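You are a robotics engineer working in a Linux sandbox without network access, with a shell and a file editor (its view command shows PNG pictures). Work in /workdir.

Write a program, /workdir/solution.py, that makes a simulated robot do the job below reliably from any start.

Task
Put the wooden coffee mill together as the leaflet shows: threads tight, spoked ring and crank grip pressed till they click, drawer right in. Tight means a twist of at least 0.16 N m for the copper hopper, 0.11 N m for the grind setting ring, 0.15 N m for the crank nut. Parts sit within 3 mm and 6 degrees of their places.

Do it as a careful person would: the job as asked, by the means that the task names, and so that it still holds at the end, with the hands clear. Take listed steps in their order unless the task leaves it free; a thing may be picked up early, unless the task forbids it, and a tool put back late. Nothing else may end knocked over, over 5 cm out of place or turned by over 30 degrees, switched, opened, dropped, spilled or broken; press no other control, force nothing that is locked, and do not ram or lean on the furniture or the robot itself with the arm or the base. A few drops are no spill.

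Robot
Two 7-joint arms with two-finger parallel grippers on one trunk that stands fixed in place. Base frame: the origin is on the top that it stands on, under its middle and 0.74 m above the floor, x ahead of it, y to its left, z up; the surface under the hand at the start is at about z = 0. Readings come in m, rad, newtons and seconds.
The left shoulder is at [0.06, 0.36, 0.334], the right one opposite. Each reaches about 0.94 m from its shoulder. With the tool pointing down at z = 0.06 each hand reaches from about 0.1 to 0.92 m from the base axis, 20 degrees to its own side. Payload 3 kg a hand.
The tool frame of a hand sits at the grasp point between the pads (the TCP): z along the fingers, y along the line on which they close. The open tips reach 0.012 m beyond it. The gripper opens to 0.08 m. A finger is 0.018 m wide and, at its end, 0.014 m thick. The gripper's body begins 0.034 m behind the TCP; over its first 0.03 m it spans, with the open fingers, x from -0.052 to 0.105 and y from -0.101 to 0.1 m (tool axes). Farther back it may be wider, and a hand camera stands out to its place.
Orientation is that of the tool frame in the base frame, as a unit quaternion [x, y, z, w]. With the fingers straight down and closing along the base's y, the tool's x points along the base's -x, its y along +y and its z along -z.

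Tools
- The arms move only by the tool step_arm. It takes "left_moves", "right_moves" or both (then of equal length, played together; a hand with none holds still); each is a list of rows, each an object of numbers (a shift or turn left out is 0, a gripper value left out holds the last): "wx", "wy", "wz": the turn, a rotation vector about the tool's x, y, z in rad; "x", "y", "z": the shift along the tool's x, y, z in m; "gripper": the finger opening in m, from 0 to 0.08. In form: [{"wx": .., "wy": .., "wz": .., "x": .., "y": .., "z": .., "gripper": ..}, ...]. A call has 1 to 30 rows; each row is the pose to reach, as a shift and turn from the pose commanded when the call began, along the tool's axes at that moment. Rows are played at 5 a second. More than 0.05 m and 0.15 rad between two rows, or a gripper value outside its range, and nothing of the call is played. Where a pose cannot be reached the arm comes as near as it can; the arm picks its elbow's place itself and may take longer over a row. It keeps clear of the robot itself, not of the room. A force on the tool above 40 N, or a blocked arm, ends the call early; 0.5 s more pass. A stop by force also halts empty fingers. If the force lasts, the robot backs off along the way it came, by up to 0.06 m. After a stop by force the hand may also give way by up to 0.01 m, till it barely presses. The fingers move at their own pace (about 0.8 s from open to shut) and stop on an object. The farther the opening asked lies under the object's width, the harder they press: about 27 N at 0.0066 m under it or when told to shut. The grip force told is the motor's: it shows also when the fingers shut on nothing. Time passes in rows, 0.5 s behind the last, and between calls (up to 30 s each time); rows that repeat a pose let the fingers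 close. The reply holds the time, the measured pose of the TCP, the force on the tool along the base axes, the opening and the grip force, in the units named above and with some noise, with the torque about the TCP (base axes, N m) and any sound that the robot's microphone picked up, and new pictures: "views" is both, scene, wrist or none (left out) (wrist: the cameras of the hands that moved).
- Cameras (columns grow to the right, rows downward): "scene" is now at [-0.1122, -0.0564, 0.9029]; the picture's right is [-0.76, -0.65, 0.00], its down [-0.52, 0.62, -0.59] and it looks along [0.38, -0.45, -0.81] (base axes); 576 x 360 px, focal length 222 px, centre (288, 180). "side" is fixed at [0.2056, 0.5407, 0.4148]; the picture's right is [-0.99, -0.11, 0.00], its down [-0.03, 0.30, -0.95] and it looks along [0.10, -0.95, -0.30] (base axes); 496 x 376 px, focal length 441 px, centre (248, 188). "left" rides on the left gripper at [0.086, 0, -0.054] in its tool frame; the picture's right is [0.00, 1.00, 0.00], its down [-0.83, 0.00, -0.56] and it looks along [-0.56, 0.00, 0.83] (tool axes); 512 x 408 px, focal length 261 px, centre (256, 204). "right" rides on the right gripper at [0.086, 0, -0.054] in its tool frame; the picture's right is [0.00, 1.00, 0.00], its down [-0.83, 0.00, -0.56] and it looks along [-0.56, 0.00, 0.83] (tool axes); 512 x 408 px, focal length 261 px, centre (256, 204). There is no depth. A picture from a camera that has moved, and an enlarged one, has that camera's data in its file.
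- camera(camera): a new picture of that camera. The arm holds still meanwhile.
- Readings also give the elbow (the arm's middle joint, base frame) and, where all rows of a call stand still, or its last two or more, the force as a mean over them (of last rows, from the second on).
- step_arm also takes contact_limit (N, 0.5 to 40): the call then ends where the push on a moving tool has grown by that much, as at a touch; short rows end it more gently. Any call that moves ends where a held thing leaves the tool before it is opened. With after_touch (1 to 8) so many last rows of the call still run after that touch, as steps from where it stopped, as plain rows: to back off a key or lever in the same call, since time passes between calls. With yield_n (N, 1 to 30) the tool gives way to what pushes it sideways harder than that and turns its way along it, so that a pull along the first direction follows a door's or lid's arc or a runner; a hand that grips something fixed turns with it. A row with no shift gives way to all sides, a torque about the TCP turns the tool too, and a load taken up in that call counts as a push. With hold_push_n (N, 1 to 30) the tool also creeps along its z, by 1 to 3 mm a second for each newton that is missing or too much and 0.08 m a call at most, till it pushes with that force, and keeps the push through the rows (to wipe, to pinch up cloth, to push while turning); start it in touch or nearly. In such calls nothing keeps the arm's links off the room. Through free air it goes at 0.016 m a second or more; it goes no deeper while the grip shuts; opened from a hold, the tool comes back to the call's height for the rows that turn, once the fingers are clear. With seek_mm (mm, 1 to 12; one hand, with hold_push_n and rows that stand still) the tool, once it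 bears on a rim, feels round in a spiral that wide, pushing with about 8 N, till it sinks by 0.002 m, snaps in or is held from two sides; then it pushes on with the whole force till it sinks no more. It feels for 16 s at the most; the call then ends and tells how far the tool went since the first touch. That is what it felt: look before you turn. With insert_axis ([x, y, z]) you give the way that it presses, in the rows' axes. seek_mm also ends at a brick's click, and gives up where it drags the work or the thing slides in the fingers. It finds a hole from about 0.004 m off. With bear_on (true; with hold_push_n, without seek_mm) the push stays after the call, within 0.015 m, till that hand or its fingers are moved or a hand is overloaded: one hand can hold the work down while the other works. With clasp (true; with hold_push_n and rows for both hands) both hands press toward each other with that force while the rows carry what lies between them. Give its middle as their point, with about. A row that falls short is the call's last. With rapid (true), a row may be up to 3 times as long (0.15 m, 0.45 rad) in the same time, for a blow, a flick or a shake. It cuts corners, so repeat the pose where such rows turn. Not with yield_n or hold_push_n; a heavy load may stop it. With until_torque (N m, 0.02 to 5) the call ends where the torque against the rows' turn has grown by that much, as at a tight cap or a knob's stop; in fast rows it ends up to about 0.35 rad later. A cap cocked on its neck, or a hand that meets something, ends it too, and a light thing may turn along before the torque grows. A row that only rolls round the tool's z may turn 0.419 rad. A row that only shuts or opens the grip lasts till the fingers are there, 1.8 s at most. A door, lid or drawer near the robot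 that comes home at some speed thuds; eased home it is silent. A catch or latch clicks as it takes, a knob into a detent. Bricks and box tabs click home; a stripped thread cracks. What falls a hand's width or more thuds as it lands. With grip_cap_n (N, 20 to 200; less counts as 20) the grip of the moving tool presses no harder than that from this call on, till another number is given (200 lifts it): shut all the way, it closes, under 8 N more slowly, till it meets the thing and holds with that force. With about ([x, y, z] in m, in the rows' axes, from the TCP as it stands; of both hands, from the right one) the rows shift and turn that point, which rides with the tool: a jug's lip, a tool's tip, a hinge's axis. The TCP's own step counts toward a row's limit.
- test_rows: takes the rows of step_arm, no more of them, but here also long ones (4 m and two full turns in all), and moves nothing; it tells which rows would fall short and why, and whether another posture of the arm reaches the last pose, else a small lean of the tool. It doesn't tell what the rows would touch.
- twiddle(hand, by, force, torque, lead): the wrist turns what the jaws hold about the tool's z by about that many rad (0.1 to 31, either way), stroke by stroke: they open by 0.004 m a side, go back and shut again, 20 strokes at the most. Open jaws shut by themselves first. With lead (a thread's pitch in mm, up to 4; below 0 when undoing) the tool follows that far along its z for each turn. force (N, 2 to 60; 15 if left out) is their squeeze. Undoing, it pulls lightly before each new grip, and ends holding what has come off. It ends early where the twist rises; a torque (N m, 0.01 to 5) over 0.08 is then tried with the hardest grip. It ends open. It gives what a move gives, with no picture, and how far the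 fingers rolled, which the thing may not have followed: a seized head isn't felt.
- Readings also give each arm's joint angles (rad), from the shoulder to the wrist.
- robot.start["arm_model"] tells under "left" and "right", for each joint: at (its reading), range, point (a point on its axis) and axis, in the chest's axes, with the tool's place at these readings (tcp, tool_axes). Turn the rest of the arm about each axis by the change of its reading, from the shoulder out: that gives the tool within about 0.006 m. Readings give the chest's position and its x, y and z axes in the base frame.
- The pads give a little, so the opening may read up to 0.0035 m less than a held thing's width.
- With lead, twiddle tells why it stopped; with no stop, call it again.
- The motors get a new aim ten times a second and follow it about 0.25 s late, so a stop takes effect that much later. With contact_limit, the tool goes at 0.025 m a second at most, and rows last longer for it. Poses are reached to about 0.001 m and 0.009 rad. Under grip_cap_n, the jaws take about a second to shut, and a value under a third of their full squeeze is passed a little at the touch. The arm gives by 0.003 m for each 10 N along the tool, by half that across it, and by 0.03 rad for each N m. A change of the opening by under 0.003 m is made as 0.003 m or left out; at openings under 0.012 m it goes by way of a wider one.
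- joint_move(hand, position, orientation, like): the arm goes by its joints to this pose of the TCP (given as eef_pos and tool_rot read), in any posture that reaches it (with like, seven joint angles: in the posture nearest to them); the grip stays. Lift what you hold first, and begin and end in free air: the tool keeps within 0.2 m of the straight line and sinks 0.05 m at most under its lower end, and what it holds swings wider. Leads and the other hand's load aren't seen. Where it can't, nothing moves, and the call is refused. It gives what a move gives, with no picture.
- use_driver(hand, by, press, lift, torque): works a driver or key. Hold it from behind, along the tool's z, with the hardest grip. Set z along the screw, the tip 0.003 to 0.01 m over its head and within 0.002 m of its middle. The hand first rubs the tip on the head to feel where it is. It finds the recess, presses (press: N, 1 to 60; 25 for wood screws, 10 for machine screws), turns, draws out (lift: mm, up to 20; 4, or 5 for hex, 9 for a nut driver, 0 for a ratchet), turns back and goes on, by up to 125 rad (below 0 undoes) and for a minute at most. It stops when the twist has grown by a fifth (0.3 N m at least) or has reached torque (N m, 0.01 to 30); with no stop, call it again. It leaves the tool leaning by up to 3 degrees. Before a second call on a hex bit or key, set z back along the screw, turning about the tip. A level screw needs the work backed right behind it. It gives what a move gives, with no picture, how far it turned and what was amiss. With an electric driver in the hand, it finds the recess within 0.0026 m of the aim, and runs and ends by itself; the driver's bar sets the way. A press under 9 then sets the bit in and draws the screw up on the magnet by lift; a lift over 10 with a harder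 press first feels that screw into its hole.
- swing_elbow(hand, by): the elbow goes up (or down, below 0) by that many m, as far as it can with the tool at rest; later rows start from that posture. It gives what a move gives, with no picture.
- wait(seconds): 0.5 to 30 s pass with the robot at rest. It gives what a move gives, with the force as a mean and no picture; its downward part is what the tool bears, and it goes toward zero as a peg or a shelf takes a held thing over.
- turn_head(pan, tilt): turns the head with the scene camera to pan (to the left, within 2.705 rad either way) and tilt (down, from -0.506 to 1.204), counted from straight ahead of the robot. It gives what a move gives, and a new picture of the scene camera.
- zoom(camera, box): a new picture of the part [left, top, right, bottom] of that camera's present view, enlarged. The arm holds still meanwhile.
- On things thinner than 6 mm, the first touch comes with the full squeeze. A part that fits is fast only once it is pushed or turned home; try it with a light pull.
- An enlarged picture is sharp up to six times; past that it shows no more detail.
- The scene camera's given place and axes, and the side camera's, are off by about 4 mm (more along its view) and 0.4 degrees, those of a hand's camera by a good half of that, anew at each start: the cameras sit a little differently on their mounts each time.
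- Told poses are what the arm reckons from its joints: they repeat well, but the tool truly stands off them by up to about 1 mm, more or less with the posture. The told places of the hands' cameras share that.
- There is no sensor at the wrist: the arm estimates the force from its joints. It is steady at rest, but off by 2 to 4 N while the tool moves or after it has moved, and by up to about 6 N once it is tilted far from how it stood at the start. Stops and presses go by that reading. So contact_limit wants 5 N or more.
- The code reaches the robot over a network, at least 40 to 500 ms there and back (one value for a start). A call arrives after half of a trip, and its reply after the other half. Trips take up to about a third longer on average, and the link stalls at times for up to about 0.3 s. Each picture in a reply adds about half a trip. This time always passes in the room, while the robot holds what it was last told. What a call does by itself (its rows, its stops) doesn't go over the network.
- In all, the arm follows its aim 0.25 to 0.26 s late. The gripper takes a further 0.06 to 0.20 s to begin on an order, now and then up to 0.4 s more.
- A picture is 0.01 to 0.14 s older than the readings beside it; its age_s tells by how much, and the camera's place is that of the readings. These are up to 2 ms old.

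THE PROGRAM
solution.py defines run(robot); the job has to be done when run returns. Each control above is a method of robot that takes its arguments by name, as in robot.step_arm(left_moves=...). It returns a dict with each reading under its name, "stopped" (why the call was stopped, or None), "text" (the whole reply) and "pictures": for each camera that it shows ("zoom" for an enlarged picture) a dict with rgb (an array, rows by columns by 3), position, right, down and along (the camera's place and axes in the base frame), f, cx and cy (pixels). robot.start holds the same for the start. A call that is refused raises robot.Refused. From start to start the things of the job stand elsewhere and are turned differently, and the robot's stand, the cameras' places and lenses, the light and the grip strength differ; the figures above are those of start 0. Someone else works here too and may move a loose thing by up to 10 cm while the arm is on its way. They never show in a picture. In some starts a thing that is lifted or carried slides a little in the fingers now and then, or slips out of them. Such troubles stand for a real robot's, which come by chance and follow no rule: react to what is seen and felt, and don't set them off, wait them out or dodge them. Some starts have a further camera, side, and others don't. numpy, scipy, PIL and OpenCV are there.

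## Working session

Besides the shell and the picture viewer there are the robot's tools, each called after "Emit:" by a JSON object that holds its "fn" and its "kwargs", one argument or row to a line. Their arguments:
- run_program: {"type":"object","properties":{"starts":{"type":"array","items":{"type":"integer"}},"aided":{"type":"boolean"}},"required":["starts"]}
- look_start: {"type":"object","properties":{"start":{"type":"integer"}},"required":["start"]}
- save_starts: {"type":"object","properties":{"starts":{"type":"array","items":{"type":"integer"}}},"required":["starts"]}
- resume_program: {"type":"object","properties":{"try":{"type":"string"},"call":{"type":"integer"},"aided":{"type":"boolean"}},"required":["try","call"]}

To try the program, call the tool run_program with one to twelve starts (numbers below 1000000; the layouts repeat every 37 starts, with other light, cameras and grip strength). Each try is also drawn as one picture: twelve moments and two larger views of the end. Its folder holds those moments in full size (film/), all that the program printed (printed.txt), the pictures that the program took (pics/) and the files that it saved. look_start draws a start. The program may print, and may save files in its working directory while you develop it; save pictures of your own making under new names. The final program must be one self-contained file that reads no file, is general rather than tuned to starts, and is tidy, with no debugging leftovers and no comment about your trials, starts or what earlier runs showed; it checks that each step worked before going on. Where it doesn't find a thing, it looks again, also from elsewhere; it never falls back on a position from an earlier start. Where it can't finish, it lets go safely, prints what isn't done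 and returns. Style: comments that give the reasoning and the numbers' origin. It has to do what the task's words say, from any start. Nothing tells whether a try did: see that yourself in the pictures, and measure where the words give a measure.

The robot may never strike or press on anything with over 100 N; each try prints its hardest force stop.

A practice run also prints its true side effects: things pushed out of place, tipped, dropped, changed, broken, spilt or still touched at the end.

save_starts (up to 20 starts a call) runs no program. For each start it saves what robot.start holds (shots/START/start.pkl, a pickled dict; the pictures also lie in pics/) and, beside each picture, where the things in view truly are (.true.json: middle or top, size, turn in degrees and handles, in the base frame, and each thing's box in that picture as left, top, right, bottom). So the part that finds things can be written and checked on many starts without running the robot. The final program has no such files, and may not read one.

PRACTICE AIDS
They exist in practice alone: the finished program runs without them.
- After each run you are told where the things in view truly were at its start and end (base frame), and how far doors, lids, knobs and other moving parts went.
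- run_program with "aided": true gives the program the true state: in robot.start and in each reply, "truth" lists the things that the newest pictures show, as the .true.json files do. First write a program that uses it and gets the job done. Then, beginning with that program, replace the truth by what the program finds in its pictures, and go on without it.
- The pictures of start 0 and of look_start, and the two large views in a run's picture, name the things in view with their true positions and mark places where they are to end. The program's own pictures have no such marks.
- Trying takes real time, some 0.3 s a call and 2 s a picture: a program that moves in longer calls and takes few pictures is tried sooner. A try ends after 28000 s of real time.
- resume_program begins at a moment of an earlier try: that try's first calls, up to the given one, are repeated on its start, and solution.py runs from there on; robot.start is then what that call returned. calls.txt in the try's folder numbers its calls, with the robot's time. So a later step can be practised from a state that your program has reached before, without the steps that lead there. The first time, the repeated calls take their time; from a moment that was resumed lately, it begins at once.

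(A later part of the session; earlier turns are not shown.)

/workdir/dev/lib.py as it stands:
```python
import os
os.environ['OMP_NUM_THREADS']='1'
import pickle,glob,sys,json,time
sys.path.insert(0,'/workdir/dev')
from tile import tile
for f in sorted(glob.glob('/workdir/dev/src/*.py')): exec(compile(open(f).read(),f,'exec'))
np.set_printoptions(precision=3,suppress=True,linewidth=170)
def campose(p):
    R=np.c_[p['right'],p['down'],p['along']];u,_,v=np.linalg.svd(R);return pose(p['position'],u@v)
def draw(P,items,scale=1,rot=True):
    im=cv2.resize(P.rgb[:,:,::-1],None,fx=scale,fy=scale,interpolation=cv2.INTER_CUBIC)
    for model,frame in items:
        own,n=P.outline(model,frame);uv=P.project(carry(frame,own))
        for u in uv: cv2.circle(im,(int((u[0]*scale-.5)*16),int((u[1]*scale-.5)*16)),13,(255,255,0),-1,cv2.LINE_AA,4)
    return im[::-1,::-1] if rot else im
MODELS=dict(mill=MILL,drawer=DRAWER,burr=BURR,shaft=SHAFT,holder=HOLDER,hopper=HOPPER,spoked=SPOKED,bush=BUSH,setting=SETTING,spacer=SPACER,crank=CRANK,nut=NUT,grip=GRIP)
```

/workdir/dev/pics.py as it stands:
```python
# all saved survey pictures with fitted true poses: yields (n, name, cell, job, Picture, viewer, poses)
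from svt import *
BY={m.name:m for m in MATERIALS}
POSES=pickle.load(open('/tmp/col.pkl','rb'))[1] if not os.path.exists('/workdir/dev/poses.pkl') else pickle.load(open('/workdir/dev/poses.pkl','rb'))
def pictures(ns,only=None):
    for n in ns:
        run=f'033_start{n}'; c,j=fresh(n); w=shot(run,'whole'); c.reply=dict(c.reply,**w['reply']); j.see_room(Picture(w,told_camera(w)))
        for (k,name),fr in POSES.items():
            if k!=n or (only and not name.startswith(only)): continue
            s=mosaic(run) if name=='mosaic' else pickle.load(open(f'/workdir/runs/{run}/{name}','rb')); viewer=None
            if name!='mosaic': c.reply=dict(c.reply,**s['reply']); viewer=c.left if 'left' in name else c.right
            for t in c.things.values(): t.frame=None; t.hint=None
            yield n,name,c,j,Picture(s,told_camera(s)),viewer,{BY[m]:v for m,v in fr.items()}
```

```bash
cd /workdir; cat dev/src/65_survey.py; cat dev/hooks.py
```

```text
# --------------------------------------------------------------------------------------
# Finding the room and the parts: with the head first, then with the hand cameras where the
# robot or a large part was in the way.
# --------------------------------------------------------------------------------------
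SURE = 0.66         # merit at which a part counts as found; one in full view gives 0.75 and more
MAYBE = 0.45        # and at which its place is worth a closer look
TILE = np.array([96, 60])       # the head's picture is sharp up to six times
UPSIDE_DOWN = turn(1, np.pi)
TOP_HEAVY = (BUSH, GRIP)        # these fall over by themselves
SHAFT_IN_HOLDER = 3.5 * MM


def robot_blocks(arms):
    """The robot's own post and the feet of its arms."""
    blocks = [round_block(np.eye(4), 0.05, (0, 0.2)), box_block(np.eye(4), (-0.2, 0.02), (-0.05, 0.05), (0, 0.75))]
    for arm in arms:
        foot = upright(*arm.shoulder[:2])
        blocks += [round_block(foot, 0.075, (0, 0.27)), box_block(foot, (-0.16, 0), (-0.075, 0.075), (0, 0.14)),
                   box_block(foot, (-0.16, 0.045), (-0.095, 0.095), (0, 0.025))]
    return blocks


class Finder(Hands):
    def __init__(self, cell):
        super().__init__(cell)
        self.pans = itertools.cycle((0, -0.15, 0.1))
        self.leaflets = []

    # ---- the room ----
    def unfold(self):
        """Parks the arms before anything is known: each stays within the room that it takes now and at rest."""
        cell = self.cell
        for arm in cell.arms:
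            hand = arm.hand_balls(OPEN)
            links, tips = arm.balls(np.array([arm.joints, REST]), hand)
            centres = np.concatenate([links[:, ~UPPER_ARM], tips], 1)
            radii = np.r_[LINK_BALLS[~UPPER_ARM, 3], hand[:, 3]][:, None] + 0.025
            low, high = (centres - radii).min((0, 1)), (centres + radii).max((0, 1))
            cell.fixtures = robot_blocks(cell.arms) + [
                box_block(np.eye(4), (high[0], 2), (-2, 2), (0, 2)), box_block(np.eye(4), (-2, 2), (-2, low[1]), (0, 2)),
                box_block(np.eye(4), (0.15, 2), (-2, 2), (0, min(low[2], SHEET[2][2] * MM)))]
            arm.park()

    def see_room(self, picture):
        """Finds the yellow tape that marks off this workplace, and the leaflets on either side of it."""
        ys = np.arange(-0.45, 0.45, 2 * MM)
        grid = np.stack(np.broadcast_arrays(np.arange(0.15, 0.6, 0.01)[:, None], ys, 0), -1)
        yellow = picture.at(picture.tone[..., 1] - picture.tone[..., 2], picture.project(grid))
        stripe = ndimage.uniform_filter1d(np.median(yellow[:, 9:-9] - np.maximum(yellow[:, :-18], yellow[:, 18:]), 0), 5)
        if stripe.max() < 0.15:
            raise Trouble("the yellow tape is not in view")
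        tape, leaflets = ys[9 + stripe.argmax()], []
        for aside in (-0.29, 0.27):
            frame = upright(0.5, tape + aside)
            frame, _ = best_turn(picture, LEAFLET, frame, frame[:3, 3], np.arange(-10, 11) * DEG, 0.13, 4 * MM)
            frame, share = fit(picture, LEAFLET, frame, frame, [0.01, 0.01, 0, 0, 0, 0.05], 8 * MM)
            if share < GOOD_FIT:
                raise Trouble("a leaflet is not in view")
            leaflets.append(frame)
        self.furnish(tape, leaflets)

    def furnish(self, tape, leaflets):
        """Sets up what must not be touched. The distances were measured in pictures of the bench."""
        cell = self.cell
        self.leaflets = leaflets
        # From where the tape passes the neighbour's leaflet: walls, two cups, the rest of their kit.
        mark = upright(leaflets[1][0, 3], tape)
        cell.tape, cell.wall, cell.front = tape, tape - 0.705, mark[0, 3] + 0.195
        cell.fixtures = robot_blocks(cell.arms) + [
            box_block(mark, (-2, 2), (-2, -0.705), (0, 2)), box_block(mark, (0.195, 2), (-2, 2), (0, 2)),
            round_block(mark @ upright(-0.09, 0.083), 0.048, (0, 0.067)),
            round_block(mark @ upright(-0.22, 0.072), 0.052, (0, 0.072)),
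            box_block(mark, (-0.36, 0.2), (0.13, 0.75), (0, 0.075)), box_block(mark, (-0.13, 0.2), (0.2, 0.75), (0, 0.16))]
        for frame in leaflets:
            cell.fixtures += [box_block(frame @ pose(rot=turn(1, 30 * DEG)), (-0.003, 0.03), (-0.21, 0.21), (0, 0.31)),
                              box_block(frame, (0, 0.2), (-0.21, 0.21), (0, 0.005))]

    # ---- the parts ----
    @property
    def area(self):
        return [(0.0, self.cell.front - 0.01), (self.cell.wall + 0.01, self.cell.tape + 0.13)]

    def missing(self):
        return [self.cell.things[model] for model in MATERIALS if self.cell.things[model].frame is None]

    def overview(self):
        """One sharp picture of the workplace, put together from enlarged ones of the head camera."""
        cell = self.cell
        for arm in cell.arms:
            arm.park()
        shot = cell.call("turn_head", pan=next(self.pans), tilt=1.1)["pictures"]["scene"]
        whole = Picture(shot, shifted(told_camera(shot), cell.head_error))
        if cell.tape is None:
            self.see_room(whole)
        corners = whole.project(np.array(list(itertools.product(*self.area, [0]))))
        counts = np.minimum(np.ceil(np.ptp(corners, axis=0) / TILE), whole.size // TILE).astype(int)
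        first = np.clip(corners.min(0), 0, whole.size - counts * TILE).astype(int)
        tiles = [[cell.call("zoom", camera="scene", box=[int(n) for n in (u, v, u + TILE[0], v + TILE[1])])
                  ["pictures"]["zoom"] for u in first[0] + TILE[0] * np.arange(counts[0])]
                 for v in first[1] + TILE[1] * np.arange(counts[1])]
        rgb = np.vstack([np.hstack([tile["rgb"] for tile in row]) for row in tiles])
        return Picture(dict(tiles[0][0], rgb=rgb), whole.camera)

    def scan(self, picture, viewer):
        """Makes a picture ready to be searched; viewer is the arm whose camera took it, if any."""
        cell, balls = self.cell, []
        for arm in cell.arms:
            hand = arm.hand_balls(arm.width)
            if arm is viewer:
                hand = hand[len(HAND_BALLS):]
            links, tips = arm.balls(arm.joints, hand)
            balls += [np.c_[tips, hand[:, 3] + 5 * MM], np.c_[links, LINK_BALLS[:, 3]]]
        blocks = [(frame, half, radius) for frame, half, radius in cell.fixtures if half[2] < 0.2]
        blocks += [block for thing in cell.standing() for block in thing.blocks]
        return Scan(picture, np.vstack(balls), blocks, self.area, cell.tape)

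    def find_in(self, scan, thing, viewer):
        """The best (pose, merit) that a scan gives for a part."""
        model, holder = thing.model, self.cell.things[HOLDER]
        if model is SHAFT:
            options = [scan.find(SHAFT, [SHAFT.on_side])] if thing.upset else []
            if holder.frame is not None:
                frame = holder.frame @ pose((0, 0, SHAFT_IN_HOLDER))
                thing.hint = frame[:3, 3] if thing.hint is None else thing.hint
                options.append(fit(scan.picture, SHAFT, frame, frame, [2 * MM, 2 * MM, 0, DEG, DEG, 0]))
            return max(options, key=lambda option: option[1], default=(None, 0.0))
        rots = [np.eye(3)]
        if model.round and (thing.upset or model in TOP_HEAVY):
            # Burr and spacer are the same either way up.
            rots += [model.on_side] + [UPSIDE_DOWN] * (model not in (BURR, SPACER))
        frame, merit = scan.find(model, rots)
        if viewer and model.round and merit > MAYBE and (len(rots) > 1 or merit < SURE):
            # From afar a fallen part looks much like a standing one.
            closer = self.cell.look(viewer, carry(frame, model.middle), model.size + 0.05)
            return self.scan(closer, viewer).find(model, rots)
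        return frame, merit

    def search_in(self, picture, viewer=None):
        """Looks for the missing parts in a picture; gives its scan."""
        scan = self.scan(picture, viewer)
        for thing in self.missing():
            frame, merit = self.find_in(scan, thing, viewer)
            # A small shape also fits on a corner of a large thing that is not found yet.
            if merit > SURE + 0.07 * (self.missing()[0].model.size > max(thing.model.size, 0.1)):
                thing.frame = frame
                scan.cover(thing.blocks)
                picture.screens += [(solid, frame) for solid in thing.model.solids]
            elif merit > MAYBE:
                thing.hint = carry(frame, thing.model.middle)
        for model in TOP_HEAVY if viewer is None else []:
            thing = self.cell.things[model]
            if thing in self.cell.loose():
                thing.lose(thing.middle)
        return scan

    def search_table(self, scan=None):
        """Takes the hand cameras over the table till nothing is missing; scan is one already made."""
        cell = self.cell
        places = np.array(list(itertools.product(*(np.arange(low, high, 0.02) for low, high in self.area), [0.01])))
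        places = places[Blocks(cell.fixtures).distance(places) > 0.015]
        for distance in (0.3, 0.24):
            unseen, tried = places if scan is None else places[~scan.sees(places)], []
            while self.missing():
                # First where a part was lost or glimpsed, else where the most is left to be seen.
                hints = [np.r_[thing.hint[:2], 0.01] for thing in self.missing() if thing.hint is not None]
                hints = [hint for hint in hints if all(norm(hint - point) > 0.04 for point in tried)]
                unseen = unseen[cell.blocks().distance(unseen) > 0.009]
                if hints:
                    point = hints[0]
                elif len(unseen):
                    point = unseen[cKDTree(unseen).query_ball_point(unseen, 0.1, return_length=True).argmax()]
                else:
                    break
                unseen, tried = unseen[norm(unseen - point) > 0.03], tried + [point]
                arm = self.face(point, distance, cell.arms, self.clear_headings(point))
                if arm:
                    unseen = unseen[~self.search_in(cell.look(arm, point, distance), arm).sees(unseen)]
            # The second round takes nothing for granted: a part may be anywhere, any way up.
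            scan = None
            for thing in self.missing():
                thing.upset = True
        if self.missing():
            raise Trouble(f"the {self.missing()[0]} is nowhere to be seen")

    def clear_headings(self, point):
        """The headings along which a hand camera has nothing between itself and a point."""
        back = -hand_rot(0) @ self.cell.mount[self.cell.right][:3, 2]
        lines = point + np.arange(0.02, 0.3, 0.01)[:, None, None] * (turn(2, YAWS) @ back)
        room = np.minimum(self.cell.blocks().distance(lines).min(0), 0.02)
        return YAWS[room >= min(room.max(), 0.012) - 0.005]

    def open_sides(self, picture, quarters):
        """Of these quarter turns of the mill, those that a picture leaves possible for its opening."""
        unseen = []
        for quarter in quarters:
            frame = self.cell.mill.frame @ upright(0, 0, 0, quarter * np.pi / 2)
            own, normals = picture.outline(POSTS, frame)
            if len(own) < 20 or unit(carry(inverse(frame), picture.eye) - POSTS.middle)[1] > -0.25:
                unseen.append(quarter)
            elif picture.agreement(picture.project(carry(frame, own)), normals, 1.5).mean() > 0.5:
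                return [quarter]
        return unseen

    def see_opening(self):
        """Looks at the mill's sides till the open one is known; from above all four are alike."""
        cell = self.cell
        ahead = yaw_of(cell.mill.frame) + np.pi / 2
        quarters = sorted(range(4), key=lambda quarter: -np.cos(ahead + quarter * np.pi / 2))
        for quarter in list(quarters):
            if quarter in quarters and len(quarters) > 1:
                headings = ahead + np.array([0, -25, 25, -45, 45]) * DEG + quarter * np.pi / 2
                arm = self.face(cell.mill.middle, 0.21, cell.arms, headings)
                if arm:
                    quarters = self.open_sides(self.see_mill(arm), quarters)
        if len(quarters) != 1:
            raise Trouble("the mill's opening is not seen")
        cell.set_mill(cell.mill.frame @ upright(0, 0, 0, quarters[0] * np.pi / 2))

    def survey(self):
        cell = self.cell
        if cell.tape is None:
            self.unfold()
        scan = self.search_in(self.overview())
        for arm in cell.arms:
            cell.calibrate(arm)
        if cell.mill.frame is not None and not cell.head_error.any():
            # The head's camera is off by up to a centimetre at the table; a hand's tells by how much.
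            by_head = cell.mill.frame
            self.inspect(cell.arms)
            cell.head_error = (cell.mill.frame - by_head)[:3, 3] * (1, 1, 0)
            for thing in cell.standing([cell.mill]):
                thing.frame = shifted(thing.frame, cell.head_error)
            self.furnish(cell.tape + cell.head_error[1], [shifted(frame, cell.head_error) for frame in self.leaflets])
        self.search_table(scan)
        self.see_opening()

    def survey_again(self):
        """Forgets where the loose things were and finds them anew; someone may have moved any of them."""
        cell = self.cell
        picture = self.overview()
        for reach, yaw_reach in ((0.015, 4 * DEG), (0.11, 40 * DEG)):
            frame, share = cell.search(picture, cell.assembly(), cell.mill.frame, reach, yaw_reach)
            if share > SURE:
                cell.set_mill(frame)
                break
        for thing in cell.standing(cell.fitted):
            thing.lose(thing.middle, thing.lies or thing.upset)
        self.search_table(self.search_in(picture))


# ======================= development hooks (not part of the final program) =======================
import pickle,time,traceback,os
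np.set_printoptions(precision=2,suppress=True,linewidth=170)
SHORT={'wooden coffee mill':MILL,'grounds drawer':DRAWER,'ring burr':BURR,'burr shaft':SHAFT,'bronze bush':BUSH,'crank spacer':SPACER,'mill crank':CRANK,'copper hopper':HOPPER,'spoked bearing ring':SPOKED,'grind setting ring':SETTING,'crank nut':NUT,'crank grip':GRIP,'shaft holder':HOLDER,'leaflet':'leaflet'}
DEV=SimpleNamespace(n=0,pic=0,truth={},verbose=True,cam='',t0=time.time())
def true_frame(m,t):
    f=upright(*t['centre'],t['yaw']*DEG)
    return f@pose(-m.middle*np.array([not m.round,not m.round,1]))
def note_truth(r):
    for t in r.get('truth') or []:
        if t['name']=='mesh filter': DEV.filter=t['centre']
        m=SHORT.get(t['name'])
        if m is None or (m=='leaflet' and t['centre'][1]>0.05): continue
        DEV.truth[m]=t
def say(*a): print(f'[{DEV.n}]',*a,flush=True)
def extra_text(r):
    keep=[l for l in r['text'].split('\n') if l and not l.startswith(('stops so far','left joints allow','right joints allow','t:','left_','right_','chest','head pan','truth','picture','Picture'))]
    return ' / '.join(keep).replace('the force on the tool changed by as much as was asked; the commanded pose now lies on the row\'s line, as far along as the tool got','touch')[:420]
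_call=Cell.call
def call(self,name,**kw):
    try: r=_call(self,name,**kw)
    except self.robot.Refused as e:
        raise
    DEV.n+=1; note_truth(r)
    side=kw.get('hand') or('left' if 'left_moves' in kw else 'right')
    opts={k:v for k,v in kw.items() if not k.endswith('_moves') and k not in('hand','position','orientation','like')}
    if name in('zoom','camera'): DEV.cam=kw['camera'][0]; return r
    x=extra_text(r)
    if x or r['stopped'] or(DEV.verbose and opts):
        say(name,side[0],opts,np.array(r[side+'_eef_pos'])*1e3,'F',r[side+'_wrist_force'],'T',r[side+'_wrist_torque'],'w %.1f'%(r[side+'_width']*1e3),'|',x)
    return r
Cell.call=call
def overlay(P,items,tag):
    im=P.rgb[:,:,::-1].copy()
    for model,frame in items:
        own,n=P.outline(model,frame)
        for u in P.project(carry(frame,own)): cv2.circle(im,(int((u[0]-.5)*16),int((u[1]-.5)*16)),12,(255,255,0),-1,cv2.LINE_AA,4)
    im=np.ascontiguousarray(im[::-1,::-1] if P.tool is not None else im); cv2.putText(im,tag,(4,400),0,.5,(0,255,255),1,cv2.LINE_AA)
    DEV.pic+=1; cv2.imwrite(f'fit{DEV.pic:03d}_c{DEV.n}.jpg',im)
    pickle.dump(dict(rgb=P.rgb,f=P.focal,cx=P.centre[0],cy=P.centre[1],camera=P.camera,tool=P.tool,items=[(m.name,f) for m,f in items],fingers=[f for _,f in P.fingers]),open(f'fit{DEV.pic:03d}.pkl','wb'))
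_fit=fit
def fit(P,model,frame,*a,**k):
    f,share=_fit(P,model,frame,*a,**k)
    if getattr(DEV,'quiet',0): DEV.last=P; DEV.shares.append(round(share,2)); return f,share
    overlay(P,[(model,f)],f'{model.name} {share:.2f}')
    say(f'  fit{DEV.pic:03d}',model.name,'at',f[:3,3]*1e3,'yaw %.1f tilt %.1f share %.2f'%(yaw_of(f)/DEG,tilt_of(f)/DEG,share),off_truth(P,model,f))
    return f,share
def off_truth(P,model,f):
    t=DEV.truth.get(MILL if model.name=='mill' else model)
    if not t: return ''
    m=MILL if model.name=='mill' else model
    d=(carry(f,m.middle*np.array([not m.round,not m.round,1]))[:2]-t['centre'][:2])*1e3
    v=unit(P.camera[:2,2]); return 'ERR %s along %.1f side %s'%(d.round(1),d@v,DEV.cam)
_cal=Cell.calibrate
def calibrate(self,arm):
    m=self.mount[arm]; s=_cal(self,arm); e=inverse(m)@self.mount[arm]; say('calibrated',arm.side,e[:3,3]*1e3,rotvec_of(e[:3,:3])*1e3,'share %.2f'%s)
Cell.calibrate=calibrate
_see=Hands.see_load
def see_load(self,arm,*a,**k):
    b=arm.in_hand; DEV.quiet=1; DEV.shares=[]
    try: _see(self,arm,*a,**k)
    finally:
        DEV.quiet=0; d=arm.in_hand@inverse(b)
        if DEV.shares: overlay(DEV.last,[(arm.load.model,DEV.last.tool@arm.in_hand)],str(DEV.shares))
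        say(f'  fit{DEV.pic:03d} in hand moved',(arm.in_hand-b)[:3,3]*1e3,rotvec_of(d[:3,:3])/DEG,DEV.shares)
Hands.see_load=see_load
_plan=Planner.plan
def describe(g): return g and '%s cost %.1f+%.1f w%.0f pitch %.0f skew %.0f in way %s'%(g.arm.side,g.cost,g.use.cost,g.hold.width*1e3,np.arcsin(g.hold.tool[2,0])/DEG,g.skew/DEG,[str(t) for t in g.in_way+g.use.in_way])
def plan(self,thing,*a,**k):
    t=time.time();p=_plan(self,thing,*a,**k)
    say('plan',thing,describe(p[0]),'uses',[(u.arm.side[0],round(float(u.cost),1)) for u in p[1][:3]],'%.1fs'%(time.time()-t)); return p
Planner.plan=plan
_pm=Planner.plan_move
def plan_move(self,thing,*a,**k):
    t=time.time();p=_pm(self,thing,*a,**k)
    say('  move',thing,describe(p),thing.frame[:2,3],'->',p and p.use.tools[-1][:2,3],'%.1fs'%(time.time()-t)); return p
Planner.plan_move=plan_move
def tr(*ms):
    for m in ms: t=DEV.truth.get(m); say('  truth',m.name,t and(t['centre'],t['yaw'],t['tilt'],t['foot_top_z']))
def show(a,tag=''):
    r=a.cell.reply;s=a.side;say(tag,a.tool[:3,3]*1e3,'yaw %.1f'%(yaw_of(a.tool)/DEG),'F',r[s+'_wrist_force'],'T',r[s+'_wrist_torque'],'w %.1f'%(a.width*1e3))
```

```bash
cd /workdir; cat dev/src/70_job.py
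```

```text
# --------------------------------------------------------------------------------------
# The job, in the leaflet's order. Places are given on the mill.
# --------------------------------------------------------------------------------------
SEATS = {model: pose(np.array(place) * MM) for model, place in {
    DRAWER: (0, -20, 10), BURR: (0, 0, 70), SHAFT: (0, 0, 58), HOPPER: (0, 0, 70), SPOKED: (0, 0, 120),
    BUSH: (0, 0, 124.8), SETTING: (0, 0, 132), SPACER: (0, 0, 152), CRANK: (0, 0, 161),
    NUT: (0, 0, 171), GRIP: (72, 0, 171)}.items()}
# How far over its seat a part first meets something that guides it, and how far over it the
# part then comes to rest, on the start of its thread or on its catch (mm).
ENTRY = {BURR: 10, SHAFT: 12, HOPPER: 10, SPOKED: 5, BUSH: 47, SETTING: 8, SPACER: 20, CRANK: 22, NUT: 12, GRIP: 13}
RESTS = {HOPPER: 4.5, SPOKED: 1.6, SETTING: 4.5, NUT: 5.5, GRIP: 2}
PITCH = {HOPPER: 1.5 * MM, SETTING: 1.5 * MM, NUT: 0.8 * MM}
SEATED = 2 * MM      # the task allows 3; a picture tells a gap to about 1
STROKE, LAST_TURN = 2.0, 0.25        # rad
# Offsets (mm) for the tries after each look: along the camera's view, which is less sure, and across it.
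PECKS = [[(0, 0), (0, 0)], [(0, 0), (0.9, 0), (-0.9, 0)], [(0, 0), (0, 0.8), (0, -0.8), (1.7, 0), (-1.7, 0)],
         [(0, 0), (0.9, 0.8), (-0.9, -0.8), (0.9, -0.8), (-0.9, 0.8)], [(0, 0), (2.5, 0), (-2.5, 0)],
         [(0, 0), (0, 1.6), (0, -1.6)]]
ATTEMPTS = 7
DROOP = swung(np.eye(4), np.array([0.009, 0, 0]), (0, 7 * DEG, 0))    # the crank, till its nut is tight


class Job(Finder):
    def on_mill(self, x, y, z):
        return carry(self.cell.mill.frame, np.array([x, y, z]) * MM)

    def foot(self, arm):
        """Where the load's origin is on the mill."""
        return (inverse(self.cell.mill.frame) @ arm.tool @ arm.in_hand)[:3, 3]

    def note_fitted(self, thing, on_mill):
        self.cell.fitted[thing] = on_mill
        self.cell.set_mill(self.cell.mill.frame)

    def see_gap(self, thing, arm, axis, reach):
        """Looks how far a part on the mill still is from its seat, along an axis of the mill."""
        cell, model = self.cell, thing.model
        seated = pose(np.where(axis, SEATS[model][:3, 3], cell.fitted[thing][:3, 3]), cell.fitted[thing][:3, :3])
        frame, direction = cell.mill.frame @ seated, cell.mill.frame[:3, :3] @ axis
        picture = cell.look(arm, carry(frame, model.middle), model.size + 0.02)
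        cell.screen(picture, [thing], arm)
        start, _ = best_shift(picture, model, shifted(frame, 0.4 * reach * direction), [direction], 0.6 * reach, 0.4 * MM)
        seen, share = fit(picture, model, start, cell.mill.frame, np.r_[np.where(axis, MM, 0.3 * MM), 0, 0, 0], MM)
        if share < GOOD_FIT:
            raise Trouble(f"the {thing} is not seen in its place")
        gap = (seen - frame)[:3, 3] @ direction
        self.note_fitted(thing, shifted(seated, gap * np.array(axis) * (gap > SEATED)))
        return gap

    # ---- drawer ----
    def drawer_ways(self, grasp, mill=None):
        """Down in front of the opening, in till the fingers are near the mill, and up again."""
        mill = self.cell.mill.frame if mill is None else mill
        return [[mill @ pose(np.array(place) * MM) @ grasp
                 for place in ((0, -116, 90), (0, -116, 11.5), (0, -62, 11.5), (0, -62, 90))]]

    def turn_mill(self):
        """Slides the mill round by its collar where it opens towards something that stays."""
        cell, mill, drawer = self.cell, self.cell.mill, self.cell.things[DRAWER]
        for _ in range(10):
            start, options = mill.frame, []

            def lane(frame):
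                mill.frame = frame
                found = cheapest(self.best_way(arm, self.drawer_ways(hold.tool), hold.opening, drawer,
                                               inverse(hold.tool), True)
                                 for arm in cell.arms for hold in HOLDS[DRAWER] if hold.cost < 0.5)
                mill.frame = start
                return found

            if lane(start):
                return
            for yaw in np.array([25, -25, 45, -45, 65, -65, 90, -90]) * DEG:
                for shift in np.array([(0, 0, 0), (-20, 0, 0), (0, 20, 0), (0, -20, 0)]) * MM:
                    end = shifted(start @ upright(0, 0, 0, yaw), shift)
                    use = lane(end)
                    for arm, hold in itertools.product(cell.arms, HOLDS[MILL]) if use else []:
                        ways = [way_down(start @ hold.tool, LIFT) + way_down(end @ hold.tool, LIFT)[::-1]]
                        way = self.best_way(arm, ways, hold.opening, mill, inverse(hold.tool), True)
                        if way:
                            way.cost += use.cost + 2 * abs(yaw)
                            way.hold, way.in_hand, way.end, way.use = hold, inverse(hold.tool), end, use
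                            options.append(way)
                    if options:
                        break
                if options:
                    break
            way = cheapest(options)
            if way is None:
                break
            if way.in_way:
                self.move(way.in_way[0], [way.room, way.use.room])
                continue
            self.take(mill, way)
            way.arm.line(way.end @ way.hold.tool, 0.005)
            self.let_go(way.arm)
            way.arm.rise(LIFT)
            self.see_mill(way.arm)
        raise Trouble("there is no room in front of the mill for the drawer")

    def see_front(self, arms):
        return self.inspect(arms, yaw_of(self.cell.mill.frame) + np.array([90, 65, 115, 40, 140]) * DEG)

    def start_drawer(self, drawer):
        """Slides the drawer in as far as the fingers can go with it."""
        self.turn_mill()
        grasp = self.prepare(drawer, HOLDS[DRAWER], self.drawer_ways, self.cell.arms)
        arm, back = grasp.arm, (0, DRAWER.high[1], 0)
        self.see_front([arm])       # now, since the drawer in the hand hides the mill
        self.take(drawer, grasp)
        self.bring(arm, self.drawer_ways)
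        self.see_load(arm)
        arm.line(self.drawer_ways(inverse(arm.in_hand))[0][1], 0.015)
        arm.line(arm.putting(back, self.on_mill(0, -57, 11.5)))
        if self.feel(arm, arm.putting(back, self.on_mill(0, -5.5, 11.5))) > 5 * MM:
            arm.line(arm.putting(back, self.on_mill(0, -60, 11.5)), 0.01)
            raise Trouble("the drawer caught on its way in")
        self.let_go(arm)
        self.note_fitted(drawer, pose((0, -0.062, 0.010)))
        arm.rise(LIFT)

    def push_drawer(self, drawer):
        """Pushes the knob with shut fingers. The mill slides at 7 N, so this cannot force anything."""
        cell = self.cell

        def ways():
            # The pads' side is 9 mm from the TCP. At 38 mm the tips are level with the knob's middle.
            out = cell.fitted[drawer][1, 3] + DRAWER.low[1] - 0.02
            home = SEATS[DRAWER][1, 3] + DRAWER.low[1] - 0.009
            return [[cell.mill.frame @ pose(place, hand_rot(side * np.pi / 2, -side * pitch * DEG))
                     for place in ((0, out, 0.11), (0, out, 0.038), (0, home + 2 * MM, 0.038))]
                    for side in (1, -1) for pitch in (0, 10, 20)]

        way = cheapest(self.best_way(arm, ways(), 0, drawer) for arm in cell.arms)
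        if way:
            self.see_front([way.arm])
            way = self.best_way(way.arm, ways(), 0, drawer)
        if way is None:
            raise Trouble("no hand reaches the drawer's knob")
        arm = way.arm
        self.go(way)
        self.feel(arm, way.tools[1])
        self.feel(arm, way.tools[2], 0.012)
        arm.line(way.tools[1], 0.02)
        arm.back_off()
        self.note_fitted(drawer, SEATS[DRAWER])
        self.check_drawer(drawer)

    def check_drawer(self, drawer):
        arm, _ = self.see_front(self.cell.arms)
        if self.see_gap(drawer, arm, (0, -1, 0), 0.045) > SEATED:
            raise Trouble("the drawer is not right in")

    # ---- parts that go on from above ----
    def seats(self, model):
        """The poses on the mill that a part may take."""
        if model is CRANK:
            # Any side of the square will do for now that leaves the left free for the stopping hand.
            seats = [upright(0, 0, 0, self.square + k * np.pi / 2) @ SEATS[CRANK] for k in range(4)]
            return [seat for seat in seats if (self.cell.mill.frame @ seat)[1, 0] < 0.3]
        seat = SEATS[model]
        if model is GRIP:
            seat = upright(0, 0, 0, yaw_of(self.cell.fitted[self.cell.things[CRANK]])) @ seat
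        return [seat @ upright(0, 0, 0, spin) for spin in YAWS]

    def rise_for(self, model):
        """From how far above its seat a part comes down: from over all that is on the mill."""
        return max(other.frame[2, 3] + other.model.height for other in self.cell.fitted) + 0.012 - SEATS[model][2, 3]

    def work_on(self, model, rise):
        """The ways down to a part's seat; the hopper needs room for a stroke there, too."""
        twist = STROKE if model is HOPPER else 0

        def work(grasp):
            places = [self.cell.mill.frame @ seat for seat in self.seats(model)]
            return [way_down(place @ grasp, rise) + [place @ upright(0, 0, 0, -twist) @ grasp] for place in places]
        return work

    @staticmethod
    def holds_on(model):
        """twiddle needs the tool along the thread, and only the pads' grooves keep burr and grip upright."""
        return [hold for hold in HOLDS[model] if hold.lean < (1 if model in (BURR, SETTING, NUT, GRIP) else 56) * DEG]

    def arms_for(self, model):
        """Only the left hand has room to lie level at the crank, so the right one turns the nut."""
        return [self.cell.right] if model is NUT else self.cell.arms

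    def see_guide(self, arm, seat):
        """Corrects a seat by a look at the shaft's tip or the crank's pin, which takes the load."""
        cell, model = self.cell, arm.load.model
        if SEATS[model][2, 3] < SEATS[BUSH][2, 3]:
            return seat
        guide, tip = (CRANK, (CRANK_LENGTH, 0, 0.015)) if model is GRIP else (SHAFT, (0, 0, 0.113))
        guide = cell.things[guide]
        picture = cell.look(arm, carry(guide.frame, tip), 0.035)
        cell.screen(picture, [guide], arm)
        start, _ = best_shift(picture, guide.model, guide.frame, np.eye(3)[:2], 3 * MM, 0.3 * MM)
        frame, share = fit(picture, guide.model, guide.frame, np.eye(4), [MM, MM, 0, 0, 0, 0], 0.6 * MM, start)
        if share < GOOD_FIT:
            return seat
        seat = shifted(seat, (frame - guide.frame)[:3, 3])
        if model is CRANK:      # a try that fails may turn the shaft
            square = pose(frame[:3, 3], seat[:3, :3])
            square, _ = best_turn(picture, SQUARE, square, frame[:3, 3], np.arange(-24, 25, 3) * DEG, MM, 0.2 * MM)
            seat = pose(seat[:3, 3], square[:3, :3])
        return seat

    def lower_on(self, thing):
        """Fetches a part and lowers it till it rests; the hand still holds it then."""
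        cell, model = self.cell, thing.model
        rise = self.rise_for(model)
        work = self.work_on(model, rise)
        grasp = self.prepare(thing, self.holds_on(model), work, self.arms_for(model))
        self.take(thing, grasp)
        arm = grasp.arm
        way = self.bring(arm, work)
        planned = inverse(cell.mill.frame) @ way.tools[1] @ arm.in_hand
        rest, taken = SEATS[model][2, 3] + RESTS.get(model, 0) * MM, arm.in_hand
        for offsets in PECKS:
            self.see_load(arm)
            # Heights are known better from the grasp than from the picture, unless the part has slid.
            if abs((arm.tool @ (arm.in_hand - taken))[2, 3]) > 1.5 * MM:
                taken = arm.in_hand
            self.see_mill(arm)
            seat = self.see_guide(arm, cell.mill.frame @ planned)
            on_mill = pose(planned[:3, 3], cell.mill.frame[:3, :3].T @ seat[:3, :3])
            above = shifted(seat @ inverse(arm.in_hand), rise * UP)
            if tilt_of(inverse(above) @ way.tools[0]) > 4 * DEG and not self.best_way(
                    arm, [way_down(seat @ inverse(arm.in_hand), rise)], arm.hold.opening, thing, arm.in_hand):
                raise Trouble(f"the {thing} has swung round in the fingers")
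            arm.line(shifted(above, -5 * MM * UP))
            sideways, stuck = unit(arm.tool[:3, 1] * (1, 1, 0)), None
            # If it lands on a rim, it is lifted a little and tried a millimetre or two aside.
            for forward, aside in np.array(offsets) * MM:
                offset = forward * np.cross(sideways, UP) + aside * sideways
                if stuck and SEATS[BUSH][2, 3] < rest and stuck < rest + (ENTRY[model] - 2) * MM:
                    # It is on the shaft by now, where 5 N from the side lever the spoked ring out.
                    offset = unit(offset) * 0.6 * MM
                aim = np.r_[seat[:2, 3], rest - 3 * MM] + offset
                if stuck:
                    arm.line(arm.putting((0, 0, 0), np.r_[aim[:2], stuck + 2.5 * MM]))
                self.feel(arm, arm.putting((0, 0, 0), aim), 0.1 if stuck else (ENTRY[model] + 7) * MM)
                stuck = (arm.tool @ arm.in_hand)[2, 3]
                if (arm.tool @ taken)[2, 3] < rest + (2 if model in (SPOKED, SETTING) else 3) * MM:
                    self.note_fitted(thing, on_mill @ DROOP if model is CRANK else on_mill)
                    cell.open_catches += model in (SPOKED, GRIP)
                    return arm
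            arm.line(above, 0.01)
        thing.failures.append((arm, arm.hold))
        raise Trouble(f"the {thing} does not go down to its place")

    def leave(self, arm):
        self.let_go(arm)
        self.cell.set_mill(self.cell.mill.frame)
        arm.rise(0.07, 0.02)

    def take_on_mill(self, thing, twist):
        """Takes hold of a part that is on the mill already, with room to screw it on by an angle."""
        cell, model = self.cell, thing.model

        def ways(hold):
            tools = [thing.frame @ upright(0, 0, 0, spin) @ hold.tool for spin in YAWS]
            return [way_down(tool, 0.06) + [swung(tool, thing.middle, -twist * UP)] for tool in tools]

        for hold in self.holds_on(model):
            way = cheapest(self.best_way(arm, ways(hold), hold.opening, thing) for arm in self.arms_for(model))
            if way:
                arm, on_mill = way.arm, inverse(cell.mill.frame) @ way.tools[1]
                self.go(way)
                self.see_mill(arm)
                self.close_on(thing, arm, hold, cell.mill.frame @ on_mill)
                return arm
        raise Trouble(f"no hand reaches the {thing} on the mill")

    # ---- threads and catches ----
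    def screw_by_strokes(self, arm):
        """Screws the hopper down with the leaning hand, which twiddle cannot do.

        The torque reading drifts as the arm moves, so a stop counts only if the next try
        ends at once, too."""
        axis, first = self.on_mill(0, 0, 100), arm.command

        def at(angle, before):
            sunk = min(PITCH[HOPPER] * (before + angle) / (2 * np.pi), RESTS[HOPPER] * MM)
            return shifted(swung(first, axis, -angle * UP), -sunk * UP)

        for done in np.arange(0, 5 * 2 * np.pi, STROKE):
            # The controller lets the elbow creep from stroke to stroke.
            way, good = arm.follow(arm.joints, [at(a, done) for a in np.linspace(0, STROKE, 41)])
            if not good[0] or arm.link_gap(way, self.cell.blocks(), arm.other.joints, arm.width).min() < 5 * MM:
                raise Trouble("the arm has no room for another stroke")
            angle, last_stop = 0.0, -np.inf
            while angle < STROKE - 0.05:
                step = 0.02 if angle - last_stop < 0.15 else 0.1
                angles = np.arange(angle + step, STROKE + step / 2, step)[:20]
                stopped = arm.play([at(a, done) for a in angles], until_torque=0.3)["stopped"]
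                angle = -rotvec_of(arm.tool[:3, :3] @ first[:3, :3].T)[2] if stopped else angles[-1]
                if stopped and angle - last_stop < 0.1:
                    return
                last_stop = angle if stopped else last_stop
            arm.fingers(arm.hold.opening)
            arm.play([at(a, done + STROKE - a) for a in np.linspace(STROKE, 0, 21)[1:]])
            arm.fingers(0)
        raise Trouble("the hopper does not get tight")

    def twiddle(self, arm, torque):
        """Runs a thread down. A call ends after a minute, and a stop counts only if the next try ends at once."""
        model, rolled = arm.load.model, 0.0
        while rolled < (RESTS[model] * MM / PITCH[model] + 3) * 2 * np.pi:
            reply = self.cell.call("twiddle", hand=arm.side, by=31, force=15, torque=torque, lead=PITCH[model] / MM)
            arm.expect(arm.tool, True)
            rolled += max(reply["fingers rolled"], 2)
            if reply["stopped"] and reply["fingers rolled"] < 1.5:
                break
        # The torque reading is off by as much as the thread needs. A last turn with the hardest grip
        # does not go by it: the pads slip on the nut at 0.3 N m, the spoked ring in the hopper at 0.2.
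        arm.fingers(arm.hold.opening)
        arm.line(arm.command @ upright(0, 0, 0, -LAST_TURN))
        arm.fingers(0, grip_cap_n=200)
        arm.play(between(arm.command, arm.command @ upright(0, 0, 0, LAST_TURN), 1, 0.03))

    def screw_on(self, thing):
        cell, model = self.cell, thing.model
        arm = self.take_on_mill(thing, STROKE * (model is HOPPER)) if thing in cell.fitted else self.lower_on(thing)
        if model is HOPPER:
            self.screw_by_strokes(arm)
        elif model is SETTING:
            self.twiddle(arm, 0.2)
        else:
            self.stop_crank(arm)
            self.twiddle(arm, 0.25)
            arm.other.back_off()
            arm.other.park()
        self.leave(arm)
        if model is NUT:
            self.see_crank()
        arm, _ = self.inspect([arm])
        if self.see_gap(thing, arm, (0, 0, 1), 0.008) > SEATED:
            raise Trouble(f"the {thing} is not screwed right down")

    def press(self, arm):
        """Pushes straight down till a catch clicks, or with all that the robot allows."""
        open_catches = self.cell.open_catches
        for _ in range(30):      # a stretched arm gives by nearly 1 mm for each newton, a stiff one by 0.3
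            push = arm.reading("wrist_force")[2]
            step = 0.5 * MM if push < 26 else 0.25 * MM
            if (push > 34 or arm.play([shifted(arm.command, -step * k * UP) for k in range(1, 5)])["stopped"]
                    or self.cell.open_catches < open_catches):
                return
        raise Trouble("the fingers found nothing to press on")

    def press_ring(self):
        """Presses the spoked ring home with the finger tips, on its hub or on what sits on that."""
        cell = self.cell
        top, opening = next((cell.things[model], opening) for model, opening in
                            ((SETTING, 0.031), (BUSH, 0.012), (SPOKED, 0.015)) if cell.things[model] in cell.fitted)

        def ways():
            tips = carry(top.frame, (0, 0, top.model.height + FINGER_TIP + 5 * MM))
            return [way_down(pose(tips, hand_rot(yaw)), 0.06) for yaw in YAWS]

        way = cheapest(self.best_way(arm, ways(), opening, top) for arm in cell.arms)
        if way is None:
            raise Trouble("no hand gets above the spoked ring")
        arm = way.arm
        self.go(way)
        arm.fingers(OPEN)
        self.see_mill(arm)
        arm.fingers(opening)
        tool = pose(ways()[0][1][:3, 3], way.tools[1][:3, :3])
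        arm.line(shifted(tool, 0.045 * UP))
        try:
            self.feel(arm, shifted(tool, -7 * MM * UP), 0.012)
            self.press(arm)
        finally:
            arm.rise(0.06, 0.02)

    def close_catches(self):
        """Presses home what was put on or heard to spring open, and has not clicked since.

        The sound does not tell which catch it was, and a call reports one sound only. So a
        catch that stays silent under three full pushes, and is seen in its place, is closed."""
        cell, ring, grip = self.cell, self.cell.things[SPOKED], self.cell.things[GRIP]
        for _ in range(3):
            if cell.open_catches and grip in cell.fitted:
                self.press_grip(grip)
            if cell.open_catches and ring in cell.fitted:
                self.press_ring()
        if cell.open_catches:
            arm, _ = self.inspect(cell.arms)
            for thing in (ring, grip):
                if thing in cell.fitted and self.see_gap(thing, arm, (0, 0, 1), 0.008) > SEATED:
                    raise Trouble(f"the {thing} does not click home")
            print("A catch sits in its place and bears the full push, but its click was not heard.")
            cell.open_catches = 0

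    # ---- crank ----
    def see_square(self):
        """Looks how the shaft's square stands; the shaft turns freely and has been brushed."""
        cell = self.cell
        arm, _ = self.inspect(cell.arms)
        frame = cell.things[SHAFT].frame @ upright(0, 0, 0, -yaw_of(cell.fitted[cell.things[SHAFT]]))
        picture = cell.look(arm, carry(frame, SQUARE.middle), 0.03)
        cell.screen(picture, [], arm)
        frame, _ = best_turn(picture, SQUARE, frame, frame[:3, 3], np.arange(-45, 45, 3) * DEG, 1.5 * MM, 0.2 * MM)
        self.square = yaw_of(inverse(cell.mill.frame) @ frame)
        return picture, frame

    def see_crank(self):
        """Looks which way the crank points under its tight nut; gives the angle from the leaflet's direction."""
        cell, crank, grip = self.cell, self.cell.things[CRANK], self.cell.things[GRIP]
        self.note_fitted(crank, upright(0, 0, 0, yaw_of(cell.fitted[crank])) @ SEATS[CRANK])
        arm, _ = self.inspect(cell.arms)
        turning = [thing for thing in (crank, grip) if thing in cell.fitted]
        picture = cell.look(arm, self.on_mill(0, 0, 170), 0.18)
        cell.screen(picture, turning, arm)
        model = joined("crank", [(thing.model, inverse(crank.frame) @ thing.frame) for thing in turning])
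        axis = self.on_mill(0, 0, 166)
        frame, _ = best_turn(picture, model, crank.frame, axis, np.arange(0, 360, 2.5) * DEG, 0, 2 * MM)
        frame, share = fit(picture, model, frame, pose(axis), [0.5 * MM] * 3 + [1 * DEG, 1 * DEG, 3 * DEG])
        if share < GOOD_FIT:
            raise Trouble("the crank is not seen on the shaft")
        change = upright(0, 0, 0, yaw_of(frame) - yaw_of(crank.frame))
        for thing in turning:
            self.note_fitted(thing, change @ cell.fitted[thing])
        return yaw_of(cell.fitted[crank])

    def stop_crank(self, arm):
        """Holds the other hand's shut fingers into the crank's circle, level, under the turning hand.

        Without that, shaft and crank go round with the nut."""
        cell, helper = self.cell, arm.other
        crank = cell.things[CRANK].frame[:3, 0]
        ways = []
        for heading, pitch in itertools.product(YAWS, np.array([-90, -100, -80, 90, 100]) * DEG):
            rot = hand_rot(heading, pitch)
            inward = unit(rot[:, 2] * (1, 1, 0))
            if -inward @ crank < np.cos(30 * DEG):
                tool = pose(self.on_mill(0, 0, 163) - CRANK_LENGTH * inward, rot)
                ways.append([shifted(tool, -0.06 * inward), tool])
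        sweep = norm(HAND_BALLS[:, :2]) + HAND_BALLS[:, 3]
        cell.fixtures.append(round_block(pose(arm.tool[:3, 3]), sweep.max(), (0.027, 0.15)))
        try:
            way = self.best_way(helper, ways, 0, other_joints=arm.joints)
            if way is None:
                raise Trouble("the other hand does not reach the crank")
            helper.fingers(0)
            helper.travel(way.posture)
            helper.way_in = way.tools
            self.feel(helper, way.tools[1])
        finally:
            cell.fixtures.pop()

    def aim_crank(self, grip):
        """Turns the crank by its tight nut till it points as in the leaflet."""
        cell = self.cell
        for _ in range(8):      # the pads settle on the knurl, which turns it by a degree or two
            angle = self.see_crank()
            if abs(angle) < 1.2 * DEG:
                return
            arm = self.take_on_mill(cell.things[NUT], angle)
            arm.line(arm.command @ upright(0, 0, 0, angle))
            for thing in (cell.things[CRANK], grip):
                cell.fitted[thing] = upright(0, 0, 0, -angle) @ cell.fitted[thing]
            self.leave(arm)
        raise Trouble("the crank does not point as in the leaflet")

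    def press_grip(self, grip):
        """Squeezes grip and crank between the fingers of a level hand.

        A push from above on the crank's end would lever the spoked ring out of its catch."""
        cell, crank = self.cell, self.cell.things[CRANK]
        top = GRIP.height + (CRANK.solids[0].half[2] * 2 + RESTS[GRIP] * MM / 2)
        opening = top + 0.018

        def way_in(rot):
            tool = pose(carry(crank.frame, (CRANK_LENGTH, 0, top / 2)), rot) @ pose((0, 0, -0.003))
            return [tool @ pose((0, 0, -0.06)), tool]

        rots = [turn(2, yaw_of(crank.frame) + swing * DEG) @ turn(1, -np.pi / 2) @ turn(2, side * np.pi / 2)
                for swing in range(-80, 81, 20) for side in (1, -1)]
        way = cheapest(self.best_way(arm, [way_in(rot) for rot in rots], opening, grip) for arm in cell.arms)
        if way is None:
            raise Trouble("no hand lies level at the crank grip")
        arm = way.arm
        self.go(way)
        self.see_mill(arm)
        tool = way_in(way.tools[1][:3, :3])[1]
        if self.feel(arm, tool) > 2 * MM:
            raise Trouble("the hand met something on its way to the crank's end")
        arm.fingers(0, grip_cap_n=24)
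        arm.fingers(opening, grip_cap_n=200)
        arm.line(way.tools[0], 0.015)

    # ---- the whole job ----
    def put_on(self, thing):
        if thing in self.cell.fitted:
            return
        if thing.model is CRANK:
            self.see_square()
        arm = self.lower_on(thing)
        if thing.model is SPOKED:
            self.press(arm)
        self.leave(arm)

    def steps(self, model):
        """What has to be done with a part. Each step can be taken up again after trouble."""
        if model is DRAWER:
            return [self.start_drawer, self.push_drawer]
        return [self.screw_on if model in PITCH else self.put_on]

    def free_hands(self):
        """Lets go of everything where it is safe, and draws the hands back."""
        for arm in sorted(self.cell.arms, key=lambda arm: arm.load is not None):
            if arm.load in self.cell.fitted:
                self.leave(arm)
            elif arm.load:
                self.put_back(arm)
            arm.back_off()

    def persist(self, step, *arguments):
        """Does a step. After trouble it frees the hands, looks round and tries again."""
        for attempt in range(ATTEMPTS):
            try:
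                if attempt:
                    self.free_hands()
                if attempt and step != self.survey:
                    (self.search_table if attempt % 2 else self.survey_again)()
                return step(*arguments)
            except (Trouble, self.cell.robot.Refused) as trouble:
                if attempt == ATTEMPTS - 1:
                    raise Trouble(trouble) from trouble
                print(f"Trouble: {trouble}. Trying again.")

    def run(self):
        cell, to_do = self.cell, list(SEATS)
        try:
            self.persist(self.survey)
            while to_do:
                for step in self.steps(to_do[0]):
                    self.persist(step, cell.things[to_do[0]])
                    self.persist(self.close_catches)
                to_do.pop(0)
            self.persist(self.aim_crank, cell.things[GRIP])
            self.persist(self.close_catches)
            print("The coffee mill is put together.")
        except Trouble as trouble:
            print(f"Giving up: {trouble}.", "Not done: " + (", ".join(model.name for model in to_do) or "the last checks"))
        for last in (self.free_hands, cell.left.park, cell.right.park):
            with contextlib.suppress(Trouble, cell.robot.Refused):
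                last()


def run(robot):
    Job(Cell(robot)).run()
```

```bash
cd /workdir; cat dev/t12.py; cat dev/t15.py; cat dev/sct.py | head -50; ls runs/043_start19 | head -20; ls runs/043_start8; cat runs/043_start8/printed.txt | head -20; ls runs/043* -d
```

```text
from lib import *
def load(f):
    d=pickle.load(open(f,'rb')); return Picture(d,d['camera']),d
def test(f,m,tape,blocks=[],rots=[np.eye(3)]):
    P,d=load(f)
    class A: shoulder=np.array([.06,-.36,.334])
    class B: shoulder=np.array([.06,.36,.334])
    balls=np.array([[9,9,9,.01]]) if d['tool'] is None else swept([d['tool']],np.vstack([FINGER_BALLS+(0,.04,0,.005),(FINGER_BALLS+(0,.04,0,.005))*(1,-1,1,1)]))
    s=Scan(P,balls,robot_blocks([A,B])+blocks,[(0,.72),(tape-.7,tape+.13)],tape)
    fr,mer=s.find(m,rots)
    if fr is None: print(f,'none'); return s
    print(f,m.name,fr[:3,3],'merit %.2f region %.2f'%(mer,s.lay_on(m,fr,s.likeness(m),0)[1])); return s
if __name__=='__main__':
  ims=[]
  for f,m,t in (('037_start5/fit006',BURR,-.132),('037_start5/fit032',BURR,-.132),('037_start5/fit016',BURR,-.132),('037_start7/fit010',NUT,.167),('037_start5/fit013',SPACER,-.132)):
    s=test('/workdir/runs/'+f+'.pkl',m,t); ims.append(cv2.cvtColor((s.likeness(m)*s.bare*255).astype(np.uint8),cv2.COLOR_GRAY2BGR)[::-1,::-1])
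  tile(ims,3,size=(384,306))
from lib import *
import glob,collections
def load(f):
    d=pickle.load(open(f,'rb'))
    P=Picture(dict(rgb=d['rgb'],f=d['f'],cx=d['cx'],cy=d['cy']),d['camera'],[(s,fr) for s,fr in zip([FINGER_SCREENS[0]]*2+[FINGER_SCREENS[1]]*2,d['fingers'])],d['tool'])
    return P,d
if __name__=='__main__':
  for run in sorted(glob.glob('/workdir/runs/042_start*')):
    if not os.path.exists(run+'/printed.txt'): continue
    log=open(run+'/printed.txt').read(); res=collections.defaultdict(list)
    for m in re.finditer(r'fit(\d+) (mill|drawer|copper hopper) at .*share (\S+) ERR \[(.*?)\] along (\S+) side ([lr])',log):
        P,d=load(f'{run}/fit{m[1]}.pkl'); fr=d['items'][0][1]; model={'mill':MILL,'drawer':DRAWER,'copper hopper':HOPPER}[m[2]]
        if float(m[3])<.75 or fr[2,3]>.01: continue
        n,share=adjust([(P,model)],lambda n:[nudged(fr,fr,n)],[5*MM,5*MM,5*MM,0,0,.02*(not model.round)],(1.5*MM,.7*MM,.4*MM))
        f=nudged(fr,fr,n); mid=carry(f,model.middle); s=mid-P.eye
        k=f[2,3]/s[2]   # excess share of distance
        back=mid-k*s; e=np.array(m[4].split(),float)+(back-carry(fr,model.middle))[:2]*1e3
        res[m[6],m[2][:4]].append((k*norm(s)*1e3,norm(s)*1e3,e@unit(P.camera[:2,2]),share))
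    for k,v in sorted(res.items()): v=np.array(v); print(run[-7:],k,len(v),'excess %.1f±%.1f mm at %.0f; along with z=0: %.1f±%.1f share %.2f'%(v[:,0].mean(),v[:,0].std(),v[:,1].mean(),v[:,2].mean(),v[:,2].std(),v[:,3].mean()))
# scan test on all saved pictures: merit of each find, and whether it is right
from pics import *
import svt
LOG=[]
def find(s,m,rots):
    f,mer=svt._find(s,m,rots); LOG.append((m,f,mer,s.lay_on(m,f,s.likeness(m),0)[1] if f is not None else 0)); return f,mer
Scan.find=find
only=os.environ.get('ONLY')
for n,name,c,j,P,viewer,fr in pictures(map(int,sys.argv[1:]),only):
    LOG.clear(); t=time.time()
    if os.environ.get('HINT'):
        for th in c.things.values():
            if th.model.round and th.model is not SHAFT: th.hint=np.zeros(3)
    sc=j.search_in(P,viewer); out=[]
    for m,f,mer,reg in LOG:
        if m not in fr: continue
        g,sh=fr[m]; vis=P.shows(P.project(carry(g,m.skin))).mean()
        ok=f is not None and norm(carry(f,m.middle)-carry(g,m.middle))<.007 and (abs(f[:3,2]@g[:3,2])>.93 if m in(BURR,SPACER) else f[:3,2]@g[:3,2]>.93) and (m.round or abs(wrap(yaw_of(f)-yaw_of(g),np.pi/2 if m is MILL else 2*np.pi))<.09)
        nm=m.name.split()[-1][:5] if m not in(BURR,SPOKED,SETTING) else {BURR:'burr',SPOKED:'spok',SETTING:'sett'}[m]
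        if ok and mer>.75: out.append('%.0f'%(mer*100))
        elif ok: out.append('%s:%.0f(r%.0f)'%(nm,mer*100,reg*100))
        elif mer>.55: out.append('WRONG-%s:%.0f(r%.0f,d%.0f)'%(nm,mer*100,reg*100,1e3*norm(carry(f,m.middle)-carry(g,m.middle))))
        elif vis>.8 and sh>.6: out.append('MISS-%s'%nm)
    print(n,name[:6],'%.0fs'%(time.time()-t),' '.join(out),flush=True)
calls.txt
film
film.png
fit001.pkl
fit001_c5.jpg
fit002.pkl
fit002_c5.jpg
fit003.pkl
fit003_c14.jpg
fit004.pkl
fit004_c26.jpg
fit005.pkl
fit005_c30.jpg
fit006.pkl
fit006_c34.jpg
fit007.pkl
fit007_c37.jpg
fit008.pkl
fit008_c45.jpg
fit009.pkl
fit001.pkl
fit001_c5.jpg
fit002.pkl
fit002_c5.jpg
pics
printed.txt
solution.py
[0] ===== survey t 0 real 0
[5]   fit001 leaflet at [ 535.66 -121.28    0.  ] yaw -0.3 tilt 0.0 share 0.99 
[5]   fit002 leaflet at [535.85 433.82   0.  ] yaw 0.4 tilt 0.0 share 0.92 
runs/043_start1
runs/043_start16
runs/043_start18
runs/043_start19
runs/043_start20
runs/043_start26
runs/043_start5
runs/043_start8
```

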